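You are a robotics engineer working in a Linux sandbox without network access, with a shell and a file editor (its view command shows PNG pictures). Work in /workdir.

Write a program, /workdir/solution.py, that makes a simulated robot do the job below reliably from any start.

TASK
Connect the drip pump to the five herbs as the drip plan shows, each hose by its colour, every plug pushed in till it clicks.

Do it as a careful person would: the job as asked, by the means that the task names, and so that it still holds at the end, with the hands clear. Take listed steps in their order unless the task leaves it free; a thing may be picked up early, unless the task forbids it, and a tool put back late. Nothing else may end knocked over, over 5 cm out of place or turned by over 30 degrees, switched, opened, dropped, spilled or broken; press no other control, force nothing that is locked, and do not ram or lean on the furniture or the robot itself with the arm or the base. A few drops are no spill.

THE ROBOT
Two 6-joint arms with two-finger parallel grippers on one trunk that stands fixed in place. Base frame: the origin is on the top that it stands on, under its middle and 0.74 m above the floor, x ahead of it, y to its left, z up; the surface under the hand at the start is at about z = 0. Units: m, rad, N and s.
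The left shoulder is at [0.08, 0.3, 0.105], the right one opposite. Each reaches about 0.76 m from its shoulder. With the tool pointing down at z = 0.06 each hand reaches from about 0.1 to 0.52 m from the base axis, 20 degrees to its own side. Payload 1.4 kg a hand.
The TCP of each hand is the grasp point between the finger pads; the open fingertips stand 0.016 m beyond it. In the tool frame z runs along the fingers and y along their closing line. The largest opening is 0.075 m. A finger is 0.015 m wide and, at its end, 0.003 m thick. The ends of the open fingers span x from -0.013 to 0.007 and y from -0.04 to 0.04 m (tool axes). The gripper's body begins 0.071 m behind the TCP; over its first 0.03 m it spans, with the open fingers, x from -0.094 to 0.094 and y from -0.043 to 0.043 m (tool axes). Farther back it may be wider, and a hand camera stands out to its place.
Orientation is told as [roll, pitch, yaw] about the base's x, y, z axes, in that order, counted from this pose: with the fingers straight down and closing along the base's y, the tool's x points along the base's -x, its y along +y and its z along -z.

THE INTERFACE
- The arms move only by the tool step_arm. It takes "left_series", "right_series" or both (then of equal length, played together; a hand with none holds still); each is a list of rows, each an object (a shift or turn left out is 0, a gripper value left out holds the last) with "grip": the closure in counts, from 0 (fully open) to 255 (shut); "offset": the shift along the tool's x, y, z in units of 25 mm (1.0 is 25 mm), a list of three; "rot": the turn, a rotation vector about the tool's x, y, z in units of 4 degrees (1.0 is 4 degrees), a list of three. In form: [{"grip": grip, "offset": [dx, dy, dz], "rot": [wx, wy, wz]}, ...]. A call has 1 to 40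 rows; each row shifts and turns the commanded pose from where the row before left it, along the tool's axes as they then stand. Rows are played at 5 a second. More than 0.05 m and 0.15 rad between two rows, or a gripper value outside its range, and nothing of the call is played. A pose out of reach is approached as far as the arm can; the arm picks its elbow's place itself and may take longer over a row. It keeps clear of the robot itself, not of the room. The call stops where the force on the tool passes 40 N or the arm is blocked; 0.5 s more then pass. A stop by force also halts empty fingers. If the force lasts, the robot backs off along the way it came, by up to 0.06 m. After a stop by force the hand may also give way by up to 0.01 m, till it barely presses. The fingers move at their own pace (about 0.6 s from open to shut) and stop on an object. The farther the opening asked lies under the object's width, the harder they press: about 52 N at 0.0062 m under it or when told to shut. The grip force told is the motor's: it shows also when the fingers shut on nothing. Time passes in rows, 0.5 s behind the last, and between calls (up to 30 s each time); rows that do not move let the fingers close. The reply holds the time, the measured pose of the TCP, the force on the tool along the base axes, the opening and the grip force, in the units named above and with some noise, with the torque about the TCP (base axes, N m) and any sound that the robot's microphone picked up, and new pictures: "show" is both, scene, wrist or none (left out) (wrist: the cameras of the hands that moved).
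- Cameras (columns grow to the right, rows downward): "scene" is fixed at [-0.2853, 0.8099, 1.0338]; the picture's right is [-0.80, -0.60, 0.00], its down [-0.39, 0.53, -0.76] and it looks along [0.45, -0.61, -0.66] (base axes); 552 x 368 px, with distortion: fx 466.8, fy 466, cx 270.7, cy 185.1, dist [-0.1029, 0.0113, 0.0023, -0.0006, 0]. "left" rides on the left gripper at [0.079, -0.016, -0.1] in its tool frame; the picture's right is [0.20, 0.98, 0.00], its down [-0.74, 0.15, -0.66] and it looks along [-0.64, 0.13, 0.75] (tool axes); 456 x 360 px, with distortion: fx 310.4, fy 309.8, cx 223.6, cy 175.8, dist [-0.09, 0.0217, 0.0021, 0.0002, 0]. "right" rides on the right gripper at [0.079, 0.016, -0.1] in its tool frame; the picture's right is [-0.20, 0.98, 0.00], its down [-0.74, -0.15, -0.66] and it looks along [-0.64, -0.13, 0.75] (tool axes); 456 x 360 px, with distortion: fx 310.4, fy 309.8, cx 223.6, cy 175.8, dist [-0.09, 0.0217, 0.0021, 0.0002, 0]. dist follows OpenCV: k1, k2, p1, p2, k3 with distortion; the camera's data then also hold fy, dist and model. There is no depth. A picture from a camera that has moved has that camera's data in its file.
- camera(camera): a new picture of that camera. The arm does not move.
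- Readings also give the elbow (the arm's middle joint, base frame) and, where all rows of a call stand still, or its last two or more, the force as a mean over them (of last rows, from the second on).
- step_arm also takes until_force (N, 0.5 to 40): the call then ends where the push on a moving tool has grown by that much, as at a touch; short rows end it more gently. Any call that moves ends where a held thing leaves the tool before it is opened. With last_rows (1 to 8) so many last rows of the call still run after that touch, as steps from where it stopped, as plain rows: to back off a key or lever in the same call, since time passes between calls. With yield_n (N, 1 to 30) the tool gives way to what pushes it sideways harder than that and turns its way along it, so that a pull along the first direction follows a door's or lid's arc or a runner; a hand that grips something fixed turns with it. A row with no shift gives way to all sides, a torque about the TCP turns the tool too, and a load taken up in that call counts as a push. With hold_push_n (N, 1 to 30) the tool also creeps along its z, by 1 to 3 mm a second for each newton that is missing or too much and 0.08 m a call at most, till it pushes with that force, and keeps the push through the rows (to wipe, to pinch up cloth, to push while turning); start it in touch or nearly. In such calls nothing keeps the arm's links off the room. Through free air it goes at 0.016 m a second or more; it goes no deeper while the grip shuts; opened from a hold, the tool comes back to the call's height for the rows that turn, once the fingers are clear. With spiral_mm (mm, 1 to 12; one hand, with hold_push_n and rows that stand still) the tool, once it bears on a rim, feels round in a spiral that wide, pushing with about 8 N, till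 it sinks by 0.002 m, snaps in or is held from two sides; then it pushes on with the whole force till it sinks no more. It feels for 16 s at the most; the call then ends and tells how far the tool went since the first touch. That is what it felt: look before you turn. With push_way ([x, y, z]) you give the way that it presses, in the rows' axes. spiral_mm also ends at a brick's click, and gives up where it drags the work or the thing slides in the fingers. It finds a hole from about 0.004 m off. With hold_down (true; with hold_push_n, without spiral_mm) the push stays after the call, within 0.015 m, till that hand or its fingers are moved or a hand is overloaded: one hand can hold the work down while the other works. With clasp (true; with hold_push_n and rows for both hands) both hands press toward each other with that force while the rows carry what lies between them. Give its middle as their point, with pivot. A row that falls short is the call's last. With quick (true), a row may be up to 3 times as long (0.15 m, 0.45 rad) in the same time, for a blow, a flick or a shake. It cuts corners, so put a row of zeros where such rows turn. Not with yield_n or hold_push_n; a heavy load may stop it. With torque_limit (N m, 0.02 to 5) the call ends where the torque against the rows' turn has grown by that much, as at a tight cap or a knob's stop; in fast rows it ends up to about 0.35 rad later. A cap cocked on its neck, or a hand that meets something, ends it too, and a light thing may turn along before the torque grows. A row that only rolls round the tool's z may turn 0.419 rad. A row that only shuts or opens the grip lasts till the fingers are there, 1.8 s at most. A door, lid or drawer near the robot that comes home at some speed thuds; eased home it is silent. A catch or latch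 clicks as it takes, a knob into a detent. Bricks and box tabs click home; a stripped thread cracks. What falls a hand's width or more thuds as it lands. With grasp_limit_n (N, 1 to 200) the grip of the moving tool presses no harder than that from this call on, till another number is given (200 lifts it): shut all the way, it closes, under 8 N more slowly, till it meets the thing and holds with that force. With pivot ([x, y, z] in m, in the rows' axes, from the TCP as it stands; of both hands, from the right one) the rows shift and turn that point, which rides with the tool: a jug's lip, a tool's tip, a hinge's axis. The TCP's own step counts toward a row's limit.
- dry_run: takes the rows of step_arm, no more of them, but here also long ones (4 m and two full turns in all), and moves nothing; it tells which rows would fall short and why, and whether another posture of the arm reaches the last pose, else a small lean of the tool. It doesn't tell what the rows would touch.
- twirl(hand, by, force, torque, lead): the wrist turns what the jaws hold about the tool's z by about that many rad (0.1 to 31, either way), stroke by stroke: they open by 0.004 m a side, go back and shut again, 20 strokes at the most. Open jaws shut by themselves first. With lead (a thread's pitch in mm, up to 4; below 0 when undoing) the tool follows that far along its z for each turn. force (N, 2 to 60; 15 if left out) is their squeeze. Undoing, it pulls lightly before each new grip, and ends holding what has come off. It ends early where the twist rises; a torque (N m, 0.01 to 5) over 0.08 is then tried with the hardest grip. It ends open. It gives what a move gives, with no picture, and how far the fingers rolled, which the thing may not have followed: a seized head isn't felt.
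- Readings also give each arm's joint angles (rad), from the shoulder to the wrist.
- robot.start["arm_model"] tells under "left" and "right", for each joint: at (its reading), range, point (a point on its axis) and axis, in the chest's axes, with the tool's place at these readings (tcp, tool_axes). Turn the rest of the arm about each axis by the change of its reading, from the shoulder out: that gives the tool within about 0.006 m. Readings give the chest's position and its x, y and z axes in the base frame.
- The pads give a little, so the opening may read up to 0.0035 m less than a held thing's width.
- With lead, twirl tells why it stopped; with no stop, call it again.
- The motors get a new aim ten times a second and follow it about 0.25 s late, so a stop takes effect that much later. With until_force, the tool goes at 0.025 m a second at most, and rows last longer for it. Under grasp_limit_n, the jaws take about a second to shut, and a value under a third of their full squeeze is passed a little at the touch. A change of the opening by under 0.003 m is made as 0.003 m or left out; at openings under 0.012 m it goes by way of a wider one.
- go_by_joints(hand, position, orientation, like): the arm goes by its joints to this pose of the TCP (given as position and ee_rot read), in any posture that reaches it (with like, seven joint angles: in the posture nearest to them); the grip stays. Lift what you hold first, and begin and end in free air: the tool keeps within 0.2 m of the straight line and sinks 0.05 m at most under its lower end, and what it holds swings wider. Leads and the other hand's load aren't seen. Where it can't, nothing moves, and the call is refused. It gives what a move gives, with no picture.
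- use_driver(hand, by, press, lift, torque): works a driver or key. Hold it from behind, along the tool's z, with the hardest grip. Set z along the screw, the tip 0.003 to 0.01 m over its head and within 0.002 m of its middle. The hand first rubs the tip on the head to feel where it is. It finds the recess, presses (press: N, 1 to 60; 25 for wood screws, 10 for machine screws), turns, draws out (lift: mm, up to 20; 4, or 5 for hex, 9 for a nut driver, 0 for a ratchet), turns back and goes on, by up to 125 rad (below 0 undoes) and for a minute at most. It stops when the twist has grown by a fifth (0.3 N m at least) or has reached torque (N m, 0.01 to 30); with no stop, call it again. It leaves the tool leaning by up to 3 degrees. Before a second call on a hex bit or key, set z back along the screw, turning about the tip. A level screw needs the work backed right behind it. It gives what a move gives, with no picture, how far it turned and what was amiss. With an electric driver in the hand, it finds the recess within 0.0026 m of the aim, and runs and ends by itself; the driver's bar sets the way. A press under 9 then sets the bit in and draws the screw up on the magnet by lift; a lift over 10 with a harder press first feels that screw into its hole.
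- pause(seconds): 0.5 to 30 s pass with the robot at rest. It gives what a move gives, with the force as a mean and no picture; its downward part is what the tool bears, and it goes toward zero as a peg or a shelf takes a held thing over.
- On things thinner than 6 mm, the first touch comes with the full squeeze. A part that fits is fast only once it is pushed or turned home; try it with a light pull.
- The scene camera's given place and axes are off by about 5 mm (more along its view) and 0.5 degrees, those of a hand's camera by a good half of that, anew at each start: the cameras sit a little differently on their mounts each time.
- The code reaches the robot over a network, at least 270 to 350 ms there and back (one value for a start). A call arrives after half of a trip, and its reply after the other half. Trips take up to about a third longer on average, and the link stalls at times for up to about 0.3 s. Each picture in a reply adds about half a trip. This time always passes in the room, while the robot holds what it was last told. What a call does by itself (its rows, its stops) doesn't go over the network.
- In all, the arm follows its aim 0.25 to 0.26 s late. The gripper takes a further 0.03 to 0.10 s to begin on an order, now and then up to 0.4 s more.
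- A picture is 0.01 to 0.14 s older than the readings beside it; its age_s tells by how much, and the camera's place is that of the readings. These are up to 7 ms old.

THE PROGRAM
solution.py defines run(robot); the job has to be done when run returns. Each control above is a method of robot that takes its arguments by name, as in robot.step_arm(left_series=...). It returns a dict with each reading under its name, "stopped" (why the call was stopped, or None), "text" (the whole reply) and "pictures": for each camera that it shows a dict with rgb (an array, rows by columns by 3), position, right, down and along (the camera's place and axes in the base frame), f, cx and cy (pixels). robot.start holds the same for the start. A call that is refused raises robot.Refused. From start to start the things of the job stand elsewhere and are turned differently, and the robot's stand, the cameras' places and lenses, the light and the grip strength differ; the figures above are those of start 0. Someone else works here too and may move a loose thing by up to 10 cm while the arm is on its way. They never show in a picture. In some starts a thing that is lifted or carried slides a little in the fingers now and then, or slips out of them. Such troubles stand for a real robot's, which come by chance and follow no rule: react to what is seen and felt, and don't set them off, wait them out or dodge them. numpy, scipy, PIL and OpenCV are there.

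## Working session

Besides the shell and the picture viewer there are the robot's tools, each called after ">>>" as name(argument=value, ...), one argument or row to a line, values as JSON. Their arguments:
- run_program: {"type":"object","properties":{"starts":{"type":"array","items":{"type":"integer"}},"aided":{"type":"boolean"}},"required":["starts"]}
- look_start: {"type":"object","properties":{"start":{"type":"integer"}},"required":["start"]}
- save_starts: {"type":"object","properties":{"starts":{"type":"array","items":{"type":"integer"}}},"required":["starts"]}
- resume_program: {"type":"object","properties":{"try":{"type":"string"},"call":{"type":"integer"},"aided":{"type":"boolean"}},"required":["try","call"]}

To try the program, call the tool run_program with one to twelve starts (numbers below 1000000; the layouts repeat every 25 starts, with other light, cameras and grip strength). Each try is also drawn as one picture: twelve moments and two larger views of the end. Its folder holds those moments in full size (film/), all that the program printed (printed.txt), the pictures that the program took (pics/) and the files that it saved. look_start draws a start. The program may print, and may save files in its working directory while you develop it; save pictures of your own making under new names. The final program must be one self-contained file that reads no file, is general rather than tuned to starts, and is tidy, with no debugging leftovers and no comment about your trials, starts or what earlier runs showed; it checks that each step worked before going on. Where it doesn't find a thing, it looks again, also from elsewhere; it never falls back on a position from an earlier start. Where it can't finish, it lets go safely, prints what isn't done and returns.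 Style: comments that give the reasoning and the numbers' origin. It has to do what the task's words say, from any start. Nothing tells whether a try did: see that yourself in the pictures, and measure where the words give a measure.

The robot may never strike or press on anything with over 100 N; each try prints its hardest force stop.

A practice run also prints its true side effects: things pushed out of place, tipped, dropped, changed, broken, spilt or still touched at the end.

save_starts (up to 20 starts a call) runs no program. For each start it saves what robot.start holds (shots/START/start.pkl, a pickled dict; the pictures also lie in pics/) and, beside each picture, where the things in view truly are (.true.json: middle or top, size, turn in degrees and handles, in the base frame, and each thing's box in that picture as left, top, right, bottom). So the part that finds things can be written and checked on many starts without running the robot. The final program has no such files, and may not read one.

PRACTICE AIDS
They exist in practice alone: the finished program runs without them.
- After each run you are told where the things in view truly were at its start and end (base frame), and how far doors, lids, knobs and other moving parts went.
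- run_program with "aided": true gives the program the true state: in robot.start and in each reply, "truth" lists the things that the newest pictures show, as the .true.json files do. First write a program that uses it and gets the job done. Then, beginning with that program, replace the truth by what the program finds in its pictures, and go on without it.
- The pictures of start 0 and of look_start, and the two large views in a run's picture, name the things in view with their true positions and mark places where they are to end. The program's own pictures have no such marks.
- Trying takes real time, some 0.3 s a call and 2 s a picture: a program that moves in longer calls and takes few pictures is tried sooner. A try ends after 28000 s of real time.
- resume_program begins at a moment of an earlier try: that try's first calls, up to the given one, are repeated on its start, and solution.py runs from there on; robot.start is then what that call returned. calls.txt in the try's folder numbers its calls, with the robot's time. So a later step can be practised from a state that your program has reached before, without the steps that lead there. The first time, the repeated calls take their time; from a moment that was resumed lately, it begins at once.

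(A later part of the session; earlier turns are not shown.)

View /workdir/tmp/p.png

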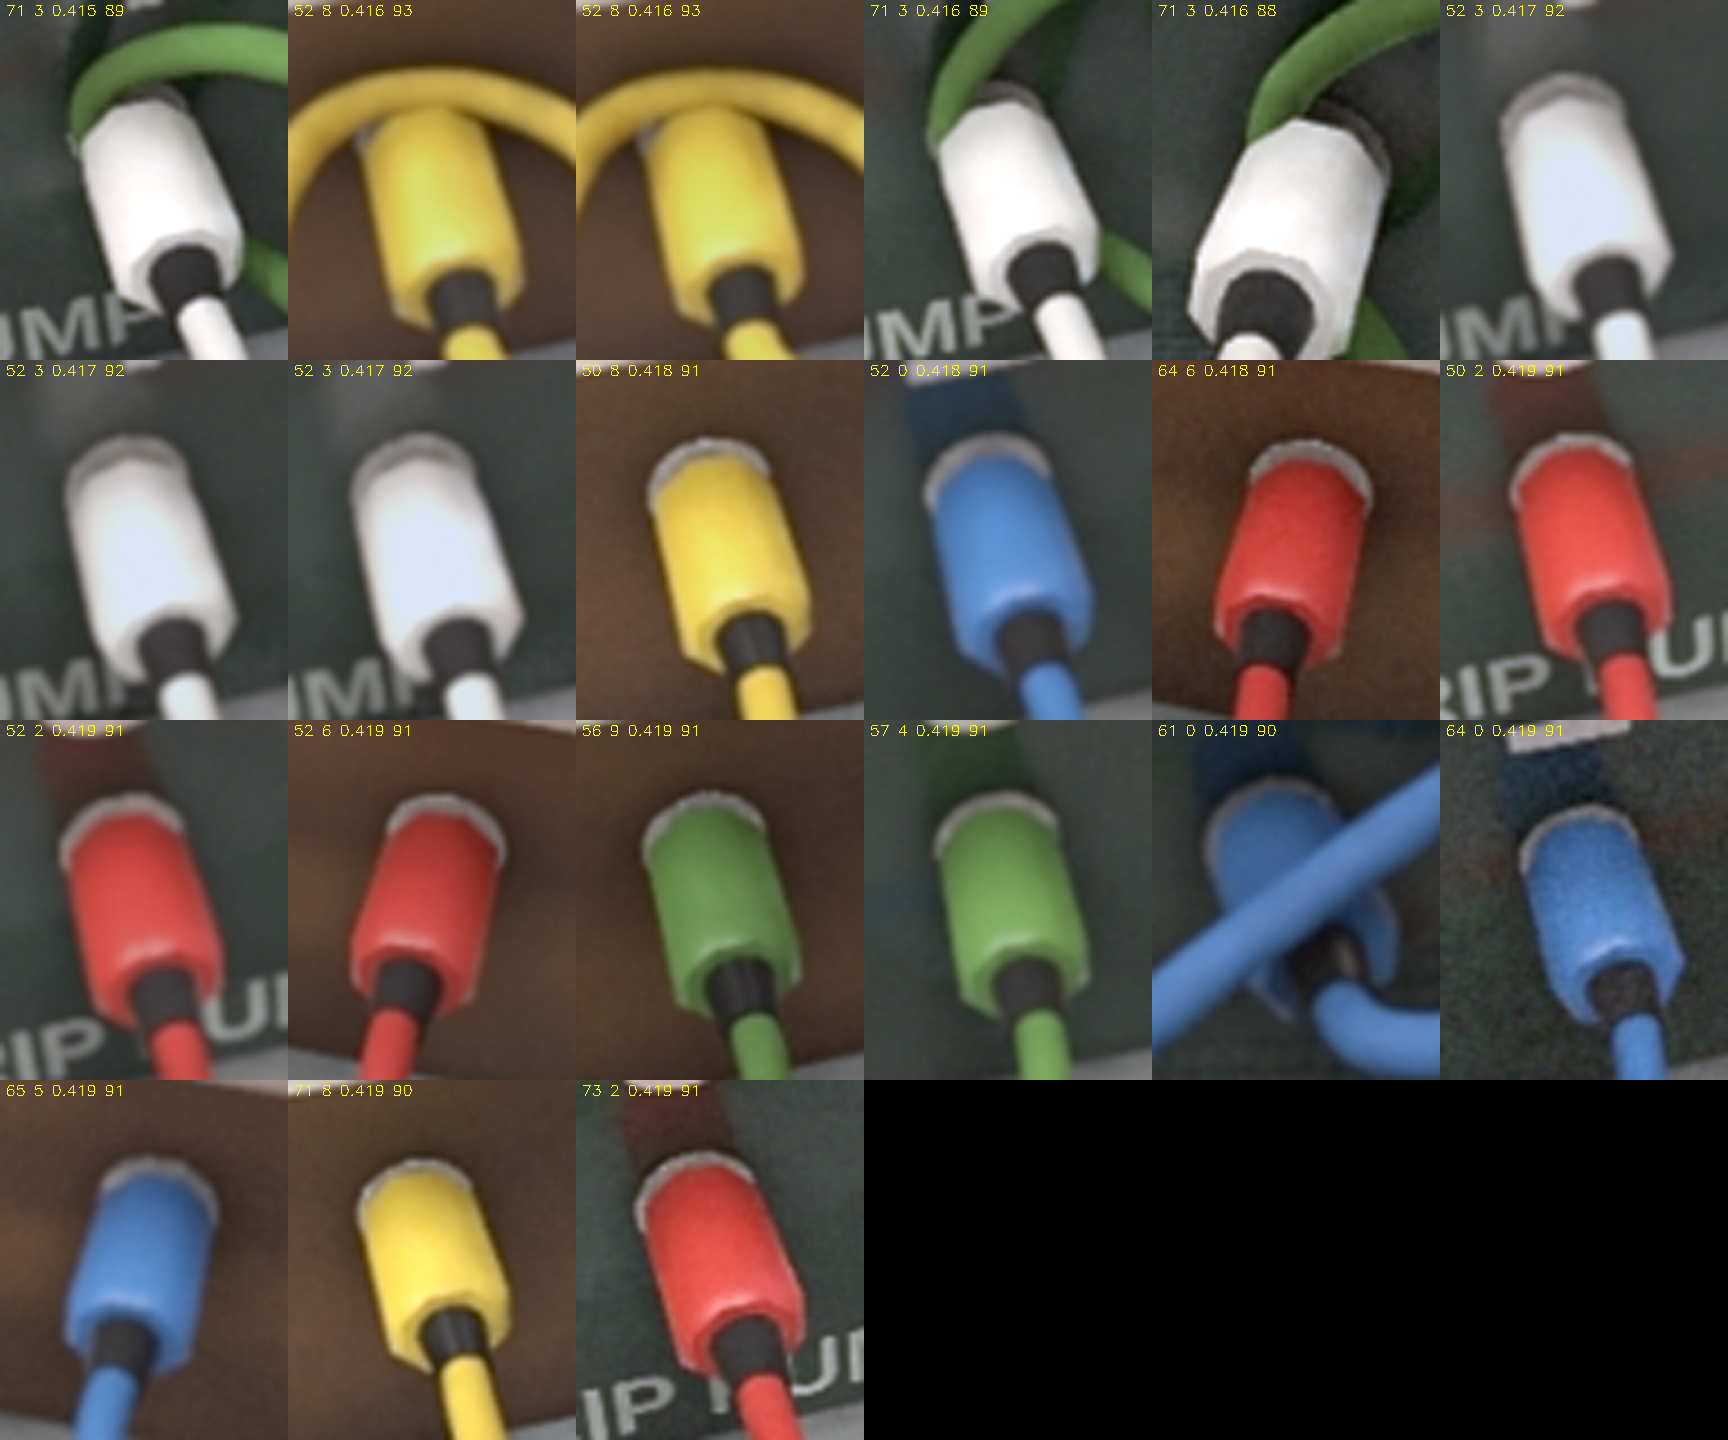

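```bash
cd /workdir && ls && wc -l src/* && cat src/10_head.py src/20_arm.py
```

```text
build.sh
dev
old
pics
runs
shots
solution.py
src
start0
tmp
tools.py
   113 src/10_head.py
   135 src/20_arm.py
   416 src/30_vision.py
    47 src/35_plan.py
   107 src/40_calib.py
   212 src/50_motion.py
   383 src/60_hand.py
   545 src/80_job.py
  1958 total
"""Connect the drip pump to the herbs as the drip plan shows.

The arms' readings are off by degrees, so the program first calibrates each arm against what
its hand camera sees. It then reads the plan and takes the plugs one by one: find, grasp, line
up with the socket in the hand camera, push till it clicks, check.

Units are m, rad and N. "True" poses are calibrated ones; "read" poses are the robot's own.
"""
import contextlib
import itertools
import pickle  #DBG

import cv2
import numpy as np
from scipy.optimize import least_squares
from scipy.spatial.transform import Rotation

import builtins  #DBG
def print(*a): builtins.print(*a, file=open("dbg.txt", "a"))  #DBG
UP = np.array([0.0, 0.0, 1.0])

# The parts' sizes, measured in calibrated hand-camera pictures.
BARREL_R, BARREL_HALF = 0.008, 0.014    # a plug's coloured barrel; its middle is the plug's origin
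PIN_R, PIN_END = 0.003, 0.026           # the brass pin ahead of it
COLLAR_R, COLLAR_END = 0.004, 0.0218    # the black collar behind it
HOSE_R, HOSE_LENGTH = 0.003, 0.43
SOCKET_Z, PANEL_TOP = 0.050, 0.10       # pump and racks stand in one row, their fronts flush
# Places along that row, to the left of the pump's middle: outlets 1 to 5, then the six pots.
OUTLETS = [0.08, 0.04, 0.0, -0.04, -0.08]
POTS = [0.38, 0.28, 0.18, -0.18, -0.28, -0.38]
SOCKETS = np.array(OUTLETS + POTS)

# Hose colours as (log R/G, log B/G) once the grey table is made neutral; brass reads as yellow.
CHROMA = {"red": (1.15, -0.12), "green": (-0.35, -0.68), "blue": (-0.5, 0.45),
          "yellow": (0.2, -1.0)}
COLOURS = list(CHROMA) + ["white"]

# A finger's front edge slopes by 42 degrees. With the hand leaning back that much from the plug,
# the finger stays behind the barrel's front and the hand's body clears the pump's tank.
TILT = np.radians(41)


class Trouble(Exception):
    """A step did not work out; the caller decides whether to try again."""


@contextlib.contextmanager
def tolerating(consequence):
    """Tell of any Trouble in the block, with what follows from it, and carry on after the block."""
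    try:
        yield
    except Trouble as trouble:
        print(f"{consequence}: {trouble}.")


# ---------------------------------------------------------------------------- geometry

POINTING_DOWN = np.diag([-1.0, 1.0, -1.0])


def turn(vector):
    return cv2.Rodrigues(np.asarray(vector, float))[0]


def turn_vector(matrix):
    return Rotation.from_matrix(matrix).as_rotvec()


def wrap(angle):
    return (angle + np.pi) % (2 * np.pi) - np.pi


def heading(yaw, pitch=0.0):
    return np.array([np.cos(yaw) * np.cos(pitch), np.sin(yaw) * np.cos(pitch), np.sin(pitch)])


def hand_axes(yaw, tilt, roll=0.0):
    """Tool axes with the fingers tilted from straight down toward yaw, rolled about that heading."""
    return turn(yaw * UP) @ turn([roll, 0, 0]) @ turn([0, -tilt, 0]) @ POINTING_DOWN


class Panel:
    """The common front of the pump and the racks."""

    def __init__(self, x, y, yaw):
        self.middle = np.array([x, y, SOCKET_Z])
        self.yaw = yaw
        self.inward = heading(yaw)
        self.left = heading(yaw + np.pi / 2)
        self.seated = {}                # the colour of the plug in each socket that has one

    def socket(self, index):
        return self.middle + np.multiply.outer(SOCKETS[index], self.left)

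    def gap(self, points):
        """How far points lie in front of the panel."""
        return (self.middle - points) @ self.inward

    def clearance(self, points):
        """Distance to the panel, to the tank and plants (9 mm behind it, 0.19 m high) and to the
        plan's board (0.1 m behind it)."""
        gap, z = self.gap(points), points[..., 2]
        return np.min([np.maximum(gap, z - PANEL_TOP), np.maximum(gap + 0.009, z - 0.19),
                       gap + 0.1], axis=0)

    def plug_clearance(self, points):
        """Distance to the seated plugs, which stand out by 0.045 m with the hose's stiff end."""
        ahead = np.maximum(self.gap(points) - 0.045 + BARREL_R, 0)
        return min((np.linalg.norm([ahead, (points - self.socket(index)) @ self.left,
                                    points[:, 2] - SOCKET_Z], axis=0).min() - BARREL_R
                    for index in self.seated), default=1.0)


# ---------------------------------------------------------------------------- arms

class Arm:
    """One arm's kinematics, calibration and latest readings."""

    JOINTS = [0, 1, 3, 4, 5, 6]         # the readings' third joint is a dummy
    # The calibration, as prior and spread: six joint offsets, a shift of the whole arm, the
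    # camera's shift and turn on its mount, and for the wrist's pitch and yaw the sag per N m and
    # the play that the hand's weight takes up.
    PRIOR = np.r_[np.zeros(15), np.radians([0.4, 1.0, 1.0, 0.5])]
    SPREAD = np.r_[np.radians([0.7, 0.5, 1.2, 2.5, 2.5, 3.0]), 0.012, 0.006, 0.006,
                   [0.003] * 3, np.radians([0.3] * 3), np.radians([0.2, 0.5, 0.3, 0.2])]
    # Measured: the joints give like springs (N m per rad), and friction makes each trail its
    # command by a fixed angle.
    STIFFNESS = np.array([250, 250, 250, 15, 17, 15])
    FRICTION = np.array([0.0007, 0.002, 0.0015, 0.007, 0.007, 0.007])
    # Under a push the wrist's pitch and yaw bend further than they read (rad per N m).
    FLEX = np.radians([0, 0, 0, 0.25, 0.7, 0])

    def __init__(self, start, name):
        self.name = name
        self.side = 1 if name == "left" else -1
        model, chest = start["arm_model"][name], np.array(start["chest position"])
        self.zero = np.array(model["at"])[self.JOINTS]
        self.limits = np.array(model["range"])[self.JOINTS]
        self.points = np.array(model["point"])[self.JOINTS] + chest
        axes = np.array(model["axis"])[self.JOINTS]
        self.axes = axes / np.linalg.norm(axes, axis=1, keepdims=True)
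        self.tcp = np.array(model["tcp"]) + chest
        self.tool = Rotation.from_matrix(np.array(model["tool_axes"]).T).as_matrix()
        self.calibration = self.PRIOR.copy()
        self.table_colour = None
        self.parked = False
        self.note(start)
        self.aim_at_reading()

    def aim_at_reading(self):
        self.command, self.aim = self.q, self.read      # as joints, and as the pose rows start from
        self.slack = np.zeros(6)        # how far each joint trails its command through friction

    def note(self, reply):
        self.opening = reply[self.name + "_finger_gap"]
        self.read = (np.array(reply[self.name + "_position"]),
                     Rotation.from_euler("xyz", reply[self.name + "_ee_rot"]).as_matrix()
                     @ POINTING_DOWN)
        # The pose is told more finely than the joints, so these are refined to agree with it.
        q = np.array(reply[self.name + "_joint angles"])[self.JOINTS]
        miss, jacobian = self.miss(q, *self.read)
        self.q = q + np.linalg.solve(jacobian.T @ jacobian + 2e-5 * np.eye(6), jacobian.T @ miss)
        self.force = np.array(reply.get(self.name + "_mean force", reply[self.name + "_ft_force"]))  #DBG

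    def chain(self, q):
        """The TCP's place and axes, and a point on and the direction of each joint's axis."""
        axes, shift = np.eye(3), np.zeros(3)
        points, directions = np.empty((6, 3)), np.empty((6, 3))
        for i in range(6):
            points[i], directions[i] = axes @ self.points[i] + shift, axes @ self.axes[i]
            axes = axes @ turn(self.axes[i] * (q[i] - self.zero[i]))
            shift = points[i] - axes @ self.points[i]
        return axes @ self.tcp + shift, axes @ self.tool, points, directions

    def wrist_load(self, q):
        """The weight's torque on the wrist's pitch and yaw joints, from rough link masses."""
        place, axes, points, directions = self.chain(q)
        masses = np.array([0.45, 0.4, 0.6])
        centres = np.array([(points[3] + points[4]) / 2, points[5], place + axes @ [-0.04, 0, -0.11]])
        return np.array([np.cross(masses[j - 3:] @ (centres[j - 3:] - points[j]), -9.8 * UP)
                         @ directions[j] for j in (3, 4)])

    @staticmethod
    def joint_error(load, calibration):
        error = calibration[:6].copy()
        error[3:5] += calibration[15:17] * load + calibration[17:19] * np.tanh(load / 0.05)
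        return error

    def true_pose(self, q):
        place, axes, _, _ = self.chain(q + self.joint_error(self.wrist_load(q), self.calibration))
        return place + self.calibration[6:9], axes

    @property
    def pose(self):
        return self.true_pose(self.q)

    def miss(self, q, place, axes):
        """What posture q lacks of a pose, and the Jacobian; turns count with a lever of 0.1 m."""
        at, now, points, directions = self.chain(q)
        return (np.r_[place - at, 0.1 * turn_vector(axes @ now.T)],
                np.vstack([np.cross(directions, at - points).T, 0.1 * directions.T]))

    def solve(self, place, axes, q, margin=0.04):
        """Joint readings that give this true pose, or come nearest to it, and the miss left."""
        q = np.array(q, float)
        low, high = self.limits[:, 0] + margin, self.limits[:, 1] - margin
        low[2] = 0.3                    # a straight elbow is a singularity
        for step in range(40):
            if step % 3 == 0:
                error = self.joint_error(self.wrist_load(q), self.calibration)
            miss, jacobian = self.miss(q + error, place - self.calibration[6:9], axes)
            pull = jacobian.T @ miss
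            jacobian[:, ((q <= low) & (pull < 0)) | ((q >= high) & (pull > 0))] = 0
            change = np.linalg.solve(jacobian.T @ jacobian + 2e-5 * np.eye(6), jacobian.T @ miss)
            size = np.abs(change).max()
            q = np.clip(q + change * 0.5 / max(size, 0.5), low, high)
            if size < 2e-4 and step % 3 == 0:
                break
        return q, np.linalg.norm(miss)

    def bearing(self, place):
        return np.arctan2(place[1] - self.points[0, 1], place[0] - self.points[0, 0])

    def reach(self, place, axes):
        """As solve, from a posture that faces the place with the wrist turned toward the goal."""
        bearing, forward = self.bearing(place), axes[:, 2] - axes[:, 0]
        twist = wrap(np.arctan2(forward[1], forward[0]) - bearing)
        return self.solve(place, axes, [bearing * self.axes[0, 2], 0.3, 1.7, 1.0, 1.57,
                                        np.clip(twist * self.side, -2, 2)])

    def outline(self, q, opening):
        """Points on the hand's outline: the fingertips first, then the rest."""
        place, axes, points, directions = self.chain(
            q + self.joint_error(self.wrist_load(q), self.calibration))
        half = opening / 2
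        corners = [(0.007, half + 0.003, 0.016), (-0.005, half + 0.003, 0.016),
                   (-0.025, half + 0.008, -0.009), (-0.049, half + 0.014, -0.027),
                   (0.007, half + 0.012, -0.02), (0.007, 0.043, -0.06), (0.01, 0.043, -0.09),
                   (-0.09, 0.043, -0.06), (-0.094, 0.043, -0.1), (-0.075, 0.03, -0.19)]
        local = [(x, s * y, z) for x, y, z in corners for s in (1, -1)]
        # The camera is a 25 mm cube on a stalk.
        local += [(0.085 + x, y - 0.017 * self.side, -0.105 + z)
                  for x, z in ((0.015, 0.012), (0.015, -0.015)) for y in (-0.013, 0.013)]
        # The wrist's yaw motor sticks out 0.055 m along its axis.
        motor = points[4] + 0.055 * self.side * directions[4] + 0.03 * np.r_[np.eye(3), -np.eye(3)]
        return np.vstack([place + np.array(local) @ axes.T, motor]) + self.calibration[6:9]
```

```bash
cd /workdir && cat src/30_vision.py
```

```text
# ---------------------------------------------------------------------------- pictures

class View:
    """A picture with its camera's true pose."""

    def __init__(self, picture, arm=None):
        self.rgb = picture["rgb"]
        self.height, self.width = self.rgb.shape[:2]
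        self.matrix = np.array([[picture["f"], 0, picture["cx"]], [0, picture["fy"], picture["cy"]],
                                [0, 0, 1.0]])
        self.focal = picture["f"]
        self.distortion = np.array(picture["dist"], float)
        axes = Rotation.from_matrix(np.array([picture[k] for k in ("right", "down", "along")]).T)
        self.read = (np.array(picture["position"], float), axes.as_matrix())
        self.place, self.axes = self.read
        self.arm = arm
        self._shades = self._slopes = None
        if arm:
            self.q, self.load, self.opening = arm.q, arm.wrist_load(arm.q), arm.opening
            self.plain_tool = arm.chain(arm.q)[:2]
            self.calibrate(arm.calibration)

    def calibrate(self, calibration):
        """Work out where the hand and its camera truly were."""
        place, axes, _, _ = self.arm.chain(self.q + self.arm.joint_error(self.load, calibration))
        place = place + calibration[6:9]
        change = axes @ self.plain_tool[1].T
        self.tool = (place, axes)
        self.place = place + change @ (self.read[0] - self.plain_tool[0]) + axes @ calibration[9:12]
        self.axes = turn(axes @ calibration[12:15]) @ change @ self.read[1]

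    def project(self, points):
        local = (np.atleast_2d(points) - self.place) @ self.axes
        x, y = (local[:, :2] / np.maximum(local[:, 2:], 1e-4)).T
        k1, k2, p1, p2, k3 = self.distortion
        r2 = np.minimum(x * x + y * y, 1.5)     # the lens model only holds within the picture
        radial = 1 + k1 * r2 + k2 * r2 ** 2 + k3 * r2 ** 3
        x, y = np.clip(x, -5, 5), np.clip(y, -5, 5)
        bent = np.c_[x * radial + 2 * p1 * x * y + p2 * (r2 + 2 * x * x),
                     y * radial + 2 * p2 * x * y + p1 * (r2 + 2 * y * y)]
        return bent * np.diag(self.matrix)[:2] + self.matrix[:2, 2]

    def rays(self, pixels):
        flat = cv2.undistortPoints(np.asarray(pixels, float).reshape(-1, 1, 2), self.matrix,
                                   self.distortion).reshape(-1, 2)
        rays = np.c_[flat, np.ones(len(flat))] @ self.axes.T
        return rays / np.linalg.norm(rays, axis=1, keepdims=True)

    def hit(self, pixels, point, normal=UP):
        """Where the pixels' rays meet a plane; far away for rays that don't."""
        rays = self.rays(pixels)
        length = (point - self.place) @ normal / (rays @ normal + 1e-12)
        return self.place + rays * np.where(length > 0, length, 100.0)[:, None]

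    def margin(self, pixels):
        """How far pixels lie inside the picture."""
        return np.minimum(pixels, [self.width - 1, self.height - 1] - pixels).min(axis=-1)

    def table_colour(self):
        """The colour of the bare table between the robot and the racks, if enough of it shows."""
        rows, columns = np.mgrid[2:self.height:4, 2:self.width:4].reshape(2, -1)
        points = self.hit(np.c_[columns, rows], np.zeros(3))
        on_table = (points[:, 0] > 0.1) & (points[:, 0] < 0.38) & (np.abs(points[:, 1]) < 0.5)
        colours = cv2.blur(self.rgb, (3, 3))[rows, columns][on_table] + 4.0
        colours = colours[(colours.min(axis=1) > 65) & (colours.max(axis=1) < 1.5 * colours.min(axis=1))]
        return np.median(colours, axis=0) if len(colours) > 150 else None

    @property
    def shades(self):
        """For each hose colour, and for "dark", a map from 0 to 1 of how much a pixel is of it."""
        if self._shades is None:
            neutral = self.arm.table_colour if self.arm else self.table_colour()
            pixels = (cv2.GaussianBlur(self.rgb.astype(np.float32), (0, 0), 0.6) + 4) \
                / neutral.astype(np.float32)
            a, b = np.log(pixels[..., 0] / pixels[..., 1]), np.log(pixels[..., 2] / pixels[..., 1])
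            value, saturation = pixels.max(axis=2), np.hypot(a, b)
            shades = {"dark": np.clip((0.6 - value) / 0.25, 0, 1)}
            for colour, (ca, cb) in CHROMA.items():
                # A pixel on an edge lies on the line from grey to the colour; wood and pots lie off it.
                size = np.hypot(ca, cb)
                share, off = (a * ca + b * cb) / size ** 2, np.abs(a * cb - b * ca) / size
                shades[colour] = (np.clip((share - 0.2) / 0.5, 0, 1)
                                  * np.clip((0.17 + 0.12 * share - off) / 0.08, 0, 1)
                                  * np.clip((value - 0.15) / 0.1, 0, 1))
            # White is told from the table by being 1.5 times as bright as the table around it.
            grey = pixels.mean(axis=2)
            table = np.where((saturation < 0.15) & (grey > 0.55), grey, 1.0)[::4, ::4]
            table = cv2.medianBlur(np.clip(table * 100, 0, 255).astype(np.uint8), 27) / 100
            table = cv2.resize(table, (self.width, self.height))
            shades["white"] = (np.clip((grey / table - 1.05) / 0.25, 0, 1)
                               * np.clip((0.25 - saturation) / 0.1, 0, 1))
            self._shades = shades
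        return self._shades

    def slopes(self, points, tangents):
        """At points of an outline, for each pose tried: how steeply each colour's logarithm changes
        per pixel across the outline (toward its right in the picture) and along it."""
        if self._slopes is None:
            image = cv2.GaussianBlur(np.log(self.rgb.astype(np.float32) + 25), (0, 0), 0.9)
            self._slopes = [cv2.Sobel(image, cv2.CV_32F, *order, scale=1 / 8) for order in ((1, 0), (0, 1))]
        pixels = self.project(points.reshape(-1, 3)).reshape(points.shape[:2] + (2,))
        # The outline's direction hardly differs between the poses tried, so one set serves all.
        way = self.project(points[0] + 0.0005 * tangents) - pixels[0]
        way /= np.linalg.norm(way, axis=1, keepdims=True) + 1e-9
        right, down = (cv2.remap(slope, pixels.astype(np.float32), None, cv2.INTER_LINEAR)
                       for slope in self._slopes)
        return down * way[:, :1] - right * way[:, 1:], right * way[:, :1] + down * way[:, 1:]


def best_of(score, size, count=1500):
    """The vector that scores best under a unit normal prior cut off at 3, and its score. Edges give
    many narrow peaks, so this draws samples and narrows down on the best (cross-entropy search)."""
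    random = np.random.default_rng(0)
    mean, covariance = np.zeros(size), np.eye(size)
    samples = np.zeros((0, size))
    for draw in (4 * count, count, count, count, count, count // 2, count // 2, count // 2):
        samples = np.vstack([samples, np.clip(random.multivariate_normal(mean, covariance, draw), -3, 3)])
        scores = score(samples)
        order = np.argsort(0.004 * np.square(samples).sum(axis=1) - scores)[:max(draw // 60, 20)]
        samples = samples[order]
        mean, covariance = samples[:10].mean(axis=0), 1.5 * np.cov(samples.T) + 1e-5 * np.eye(size)
    return samples[0], scores[order[0]]


def find_fingertips(view):
    """Pixels of the open fingers' two tips, where they stand out against a bright ground."""
    value = cv2.GaussianBlur(view.rgb.max(axis=2).astype(np.float32), (0, 0), 0.6)
    tips = []
    for column, row in view.project(view.tool[0] + FINGERTIPS @ view.tool[1].T).round().astype(int):
        patch = cv2.resize(value[row - 16:row + 24, column - 24:column + 24], None, fx=4, fy=4)
        dark, bright = np.percentile(patch, [5, 75])
        _, labels = cv2.connectedComponents((patch < (dark + bright) / 2).astype(np.uint8))
        finger = np.bincount(labels[-1], minlength=2)[1:].argmax() + 1
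        rows, columns = np.nonzero(labels == finger)
        if bright < 1.4 * dark or len(rows) < 400 or rows.min() == 0:
            return None
        end = rows < rows.min() + 12
        tips.append((np.array([columns[end].mean(), rows[end].mean()]) + 0.5) / 4 - 0.5
                    + [column - 24, row - 16])
    return np.array(tips)


# What find_fingertips marks, in the tool frame: just inside each finger's rear corner.
FINGERTIPS = np.array([[0.006, -0.0388, 0.0152], [0.006, 0.0388, 0.0152]])


def find_rings(view):
    """Pixels of the sockets' middles: bright ellipses with a dark hole in the middle."""
    grey = cv2.GaussianBlur(view.rgb.astype(np.float32).mean(axis=2), (0, 0), 0.6)
    groups = []
    for level in (45, 55, 70, 85, 105, 130, 160):       # the rings are metal and vary in brightness
        contours, tree = cv2.findContours((grey > level).astype(np.uint8), cv2.RETR_CCOMP,
                                          cv2.CHAIN_APPROX_NONE)
        for contour, (_, _, hole, parent) in zip(contours, tree[0] if contours else []):
            if parent >= 0 or hole < 0 or not 15 <= len(contour) <= 200:
                continue
            middle, (short, long), _ = cv2.fitEllipse(contour)
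            if (short > 0.4 * long
                    and abs(cv2.contourArea(contour) / (np.pi * short * long / 4) - 1) < 0.06
                    and np.linalg.norm(contours[hole].reshape(-1, 2).mean(axis=0) - middle) < 0.1 * long):
                same = [g for g in groups if np.linalg.norm(np.subtract(g[0], middle)) < 3]
                if same:
                    same[0].append(middle)
                else:
                    groups.append([middle])
    return np.array([np.median(g, axis=0) for g in groups]).reshape(-1, 2)


class Plug:
    """A plug's colour, the middle of its barrel and the way that its pin points."""

    def __init__(self, colour, place, axis):
        self.colour, self.place, self.axis = colour, place, axis

    @property
    def yaw(self):
        return np.arctan2(self.axis[1], self.axis[0])

    @property
    def pitch(self):
        return np.arcsin(self.axis[2])

    @property
    def aloft(self):
        """Whether it lies on other hoses or is held up by its own, which keeps the bends it is given."""
        return self.place[2] > 0.014 or abs(self.pitch) > 0.25

    def shifted(self, shift):
        return Plug(self.colour, self.place + shift, self.axis)


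class PlugPatch:
    """The pixels around a plug in one view, to be compared with the plug's silhouette."""

    def __init__(self, view, colour, place):
        self.view, self.colour = view, colour
        self.pixel = np.linalg.norm(place - view.place) / view.focal       # its size at the plug
        column, row = view.project(place)[0].round().astype(int)
        reach = int(0.039 / self.pixel) + 2
        step = max(1, reach // 24)
        rows, columns = np.mgrid[row - reach:row + reach + 1:step,
                                 column - reach:column + reach + 1:step].reshape(2, -1)
        inside = view.margin(np.c_[columns, rows]) >= 0
        rows, columns = rows[inside], columns[inside]
        self.rays = view.rays(np.c_[columns, rows]) if len(rows) else np.zeros((0, 3))
        seen = {name: shade[rows, columns] for name, shade in view.shades.items()}
        self.own, self.brass, self.dark = seen[colour], seen["yellow"], seen["dark"]
        # Fingers and other hoses may hide the plug, so their pixels tell little.
        hiding = [shade for name, shade in seen.items() if name not in (colour, "yellow")]
        self.weight = 1 - 0.8 * np.max(hiding, axis=0)

    def cover(self, place, axis, blur=0.5):
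        """How much of each pixel the barrel, the pin, the collar and the hose's end take."""
        offset = self.view.place - place
        cosine = self.rays @ axis
        sine = np.sqrt(np.maximum(1 - cosine ** 2, 1e-6))
        across = np.abs(self.rays @ np.cross(offset, axis)) / sine
        along = (offset @ axis - cosine * (self.rays @ offset)) / sine

        def cylinder(start, end, radius, bevel):
            cap = np.sqrt(np.maximum((radius - bevel) ** 2 - across ** 2, 0)) * np.abs(cosine)
            side = across - radius + bevel
            ends = np.maximum((start + bevel) * sine - along, along - (end - bevel) * sine) - cap
            outside = (np.hypot(np.maximum(side, 0), np.maximum(ends, 0))
                       + np.minimum(np.maximum(side, ends), 0) - bevel)
            return 1 / (1 + np.exp(np.clip(outside / (blur * self.pixel), -30, 30)))

        parts = [cylinder(BARREL_HALF, PIN_END, PIN_R, 0.002),
                 cylinder(-BARREL_HALF, BARREL_HALF, BARREL_R, 0.002),
                 cylinder(-COLLAR_END, -BARREL_HALF, COLLAR_R, 0.0005),
                 cylinder(-COLLAR_END - 0.006, -COLLAR_END, HOSE_R, 0.0005)]
        free = 1.0
        for i in range(4) if offset @ axis > 0 else range(3, -1, -1):     # nearer parts hide the rest
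            parts[i], free = parts[i] * free, free * (1 - parts[i])
        return parts

    def misfit(self, place, axis, blur=0.5):
        pin, barrel, collar, hose = self.cover(place, axis, blur)
        if self.colour == "yellow":
            return np.r_[self.weight * (pin + barrel + hose - self.own), 0.7 * collar * (1 - self.dark)]
        return np.r_[self.weight * (barrel + hose - self.own), self.weight * (pin - self.brass),
                     0.7 * collar * (1 - self.dark)]

    def match(self, place, axis):
        """The shares of the barrel, the pin and the collar that have their colours."""
        pin, barrel, collar, _ = self.cover(place, axis)
        return [part @ shade / max(part.sum(), 1.0)
                for part, shade in ((barrel, self.own), (pin, self.brass), (collar, self.dark))]


def find_plugs(view, colour, panel):
    """The plugs of one colour that lie on the table in this view."""
    # A barrel is where the colour is 16 mm wide; the hose is only 6 mm.
    width = cv2.distanceTransform((view.shades[colour] > 0.4).astype(np.uint8), cv2.DIST_L2, 5)
    smooth = cv2.GaussianBlur(width, (0, 0), 1.0)
    rows, columns = np.nonzero((smooth >= cv2.dilate(smooth, np.ones((5, 5)))) & (width > 1.5))
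    if not len(rows):
        return []
    places = view.hit(np.c_[columns, rows], BARREL_R * UP)
    sizes = width[rows, columns] * ((places - view.place) @ view.axes[:, 2]) / view.focal / BARREL_R
    likely = ((sizes > 0.6) & (sizes < 1.6) & (panel.gap(places) > -0.015) & (places[:, 0] > -0.05)
              & (np.abs(places[:, 1]) < 0.7))
    plugs, tried = [], []
    for i in sorted(np.flatnonzero(likely), key=lambda i: -sizes[i]):
        if any(np.linalg.norm(places[i] - p) < 0.012 for p in tried):
            continue
        tried.append(places[i])
        patch = PlugPatch(view, colour, places[i])
        yaw = min(np.radians(np.arange(0, 360, 20)),
                  key=lambda y: np.square(patch.misfit(places[i], heading(y), 1.0)).sum())
        fits = [least_squares(lambda v: patch.misfit(np.r_[v[:2], BARREL_R], heading(v[2])),
                              [*places[i][:2], y], x_scale=[0.002, 0.002, 0.1], max_nfev=12, ftol=1e-3)
                for y in (yaw, yaw + np.pi)]
        best = min(fits, key=lambda fit: fit.cost).x
        plug = Plug(colour, np.r_[best[:2], BARREL_R], heading(best[2]))
        plug.barrel, plug.pin, plug.collar = patch.match(plug.place, plug.axis)
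        plug.view, plug.pixel = view, view.project(plug.place)[0]
        plug.whole = view.margin(view.project(
            plug.place + np.outer([PIN_END, -COLLAR_END], plug.axis))).min() > 0
        plug.range = np.linalg.norm(plug.place - view.place)
        if plug.barrel > 0.5 and max(plug.pin, plug.collar) > 0.2 \
                and all(np.linalg.norm(plug.place - p.place) > 0.015 for p in plugs):
            plugs.append(plug)
    return plugs


def locate_plug(views, guess):
    """The pose of a plug that may be off the table, from its silhouettes in several views, of which
    near ones count more. The first view shows it in line with the guess."""
    sight = views[0].place - guess.place
    places = guess.place + np.outer((np.arange(BARREL_R, 0.1, 0.002) - guess.place[2]) / sight[2], sight)
    # On that line the barrel is where the other views have most of its colour.
    place = places[np.argmax(sum(
        cv2.remap(cv2.GaussianBlur(view.shades[guess.colour], (0, 0), 0.006 * view.focal / 0.28),
                  view.project(places)[None].astype(np.float32), None, cv2.INTER_LINEAR) for view in views[1:]))]
    patches = [PlugPatch(view, guess.colour, place) for view in views]

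    def misfit(pose, blur=0.5):
        return np.concatenate([patch.misfit(pose[:3], heading(*pose[3:]), blur) * 0.001 / patch.pixel
                               for patch in patches])

    starts = [np.r_[place, np.radians([yaw, pitch])] for yaw in range(0, 360, 30) for pitch in (-60, -20, 20, 60)]
    pose = min((least_squares(misfit, start, x_scale=[0.002] * 3 + [0.1] * 2, max_nfev=15, ftol=1e-3)
                for start in sorted(starts, key=lambda start: np.square(misfit(start, 1.0)).sum())[:5]),
               key=lambda fit: fit.cost).x
    plug = Plug(guess.colour, pose[:3], heading(*pose[3:]))
    plug.view, plug.views = views[0], views
    plug.shares = [patch.match(plug.place, plug.axis)[0] for patch in patches]
    return plug


def find_hose(view, colour, panel):
    """Short straight stretches of one hose on the table, as if they were plugs. The crowding of each
    is the area in square centimetres that other hoses and plugs take within the fingers' reach."""
    def on_table(shade):
        rows, columns = np.nonzero(shade > 0.4)
        points = view.hit(np.c_[columns, rows], HOSE_R * UP) if len(rows) else np.zeros((0, 3))
        return points[(panel.gap(points) > 0) & (np.linalg.norm(points - view.place, axis=1) < 0.45)]

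    points = on_table(view.shades[colour])
    others = on_table(np.max([view.shades[other] for other in COLOURS if other != colour], axis=0))
    stretches = []
    for seed in points[::5]:
        if all(np.linalg.norm(seed - other.place) > 0.01 for other in stretches):
            near = points[np.linalg.norm(points - seed, axis=1) < 0.016]
            if len(near) > 30:
                spreads, directions = np.linalg.eigh(np.cov(near.T))
                if spreads[1] < 0.0028 ** 2 and spreads[2] > 0.008 ** 2:        # 6 by 32 mm
                    stretch = Plug(colour, near.mean(axis=0), directions[:, 2])
                    stretch.crowding = 1.9 * np.sum(np.linalg.norm(others - stretch.place, axis=1) < 0.022) / len(near)
                    stretches.append(stretch)
    return stretches


def plug_outline(slope, held):
    """The edges that a plug shows from behind, where slope is the tangent of the angle between the
    line of sight and its axis. For each point: distance along the plug, radius, angle round it
    (0 faces the camera), whether it lies on the eight-sided barrel, and whether it runs lengthwise."""
    def arc(first, last, count):
        return np.radians(np.linspace(first, last, count))

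    # The collar is a black cone.
    points = [(-BARREL_HALF, 0.0047, a, 0, 0) for a in arc(-105, 105, 17)]
    points += [(-COLLAR_END, HOSE_R, a, 0, 0) for a in arc(-90, 90, 11)]
    if held:                            # the glossy barrel mirrors the fingers; only its rear is clear
        return np.array(points + [(-0.0122, BARREL_R, a, 1, 0) for a in arc(0, 348, 30)]).T
    # The barrel's ends are bevelled; a steep view has the bevel's inner edge as its outline.
    points += [(*((0.0138, 0.0064) if slope * np.cos(a) > 0.72 else (0.0115, BARREL_R)), a, 1, 0)
               for a in arc(-75, 75, 15)]
    points += [(*((-0.014, 0.0064) if slope * np.cos(a) < -0.89 else (-0.0122, BARREL_R)), a * side, 1, 0)
               for a in arc(100, 145 if slope < 0.6 else 125, 7) for side in (1, -1)]
    points += [(along, BARREL_R, a, 1, 1) for along in np.linspace(-0.009, 0.009, 6) for a in arc(-90, 90, 2)]
    if slope > 0.75:                    # the pin shows over the barrel
        points += [(PIN_END - 0.001, 0.0022, a, 0, 0) for a in arc(-70, 70, 9)]
        points += [(along, 0.0027, a, 0, 1) for along in (0.022, 0.0235) for a in arc(-90, 90, 2)]
    return np.array(points).T


def fit_plug(view, guess, spread, held=False):
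    """A plug's pose from a close view from behind, by its edges, as the hand's shadow spoils its
    colour. spread is how far it may be from the guess: along, across, up, in yaw and in pitch.
    The result's quality is 0.45 to 0.7 for a plug in clear view and under 0.3 for none."""
    frame = turn(guess.yaw * UP) @ turn([0, -guess.pitch, 0])
    sight = guess.place - view.place
    sideways = np.cross(sight, guess.axis)
    along, radius, angle, barrel, lengthwise = plug_outline(
        np.linalg.norm(sideways) / max(sight @ guess.axis, 1e-3), held)
    sideways /= np.linalg.norm(sideways)
    outward = np.outer(np.cos(angle), np.cross(sideways, guess.axis)) + np.outer(np.sin(angle), sideways)
    tangents = np.where(lengthwise[:, None], guess.axis, np.cross(guess.axis, outward))
    around = np.arctan2(outward @ frame[:, 2], outward @ frame[:, 1])

    def poses(samples):
        change = samples[:, :5] * spread
        return guess.place + change[:, :3] @ frame.T, heading(change[:, 3], change[:, 4]).T @ frame.T

    def score(samples):
        places, axes = poses(samples)
        # The sixth value rolls the barrel's eight flats.
        off_flat = (around + np.pi / 8 + 0.25 * samples[:, 5:]) % (np.pi / 4) - np.pi / 8
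        eight = np.where(lengthwise, np.cos(np.pi / 8 - np.abs(off_flat)), np.cos(np.pi / 8) / np.cos(off_flat))
        square = outward - (axes @ outward.T)[..., None] * axes[:, None]
        points = (places[:, None] + axes[:, None] * along[:, None]
                  + square * (radius * np.where(barrel, eight, 1))[..., None])
        across, parallel = (np.linalg.norm(slope, axis=2) for slope in view.slopes(points, tangents))
        edge = np.maximum(across - parallel, 0)
        return (edge / (edge + 0.08)).mean(axis=1)

    best, quality = best_of(score, 6)
    places, axes = poses(best[None])
    plug = Plug(guess.colour, places[0], axes[0])
    plug.quality = quality
    return plug


def fit_sockets(view, panel, sockets, spread):
    """How far these sockets lie from where they are expected, by their rings' outer (8.5 mm) and
    inner (3.5 mm) edges, and the share of those edges found. spread: inward, leftward, upward."""
    angle = np.radians(np.r_[np.arange(0, 360, 12), np.arange(0, 360, 30)])
    radius = np.r_[[0.0085] * 30, [0.0035] * 12]
    radial = np.outer(np.cos(angle), panel.left) + np.outer(np.sin(angle), UP)
    outline = (sockets[:, None] + radial * radius[:, None]).reshape(-1, 3)
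    # Both edges are followed with the bright metal on the right.
    tangents = np.tile(np.cross(panel.inward, radial) * np.where(radius > 0.005, 1, -1)[:, None], (len(sockets), 1))
    frame = np.array([panel.inward, panel.left, UP])

    def score(samples):
        points = outline + (samples * spread @ frame)[:, None]
        across, lengthwise = (s.mean(axis=2) for s in view.slopes(points, tangents))
        edge = np.maximum(across - np.abs(lengthwise), 0)
        return (edge / (edge + 0.08)).mean(axis=1) * len(sockets)

    best, quality = best_of(score, 3, count=400)
    return best * spread @ frame, quality
```

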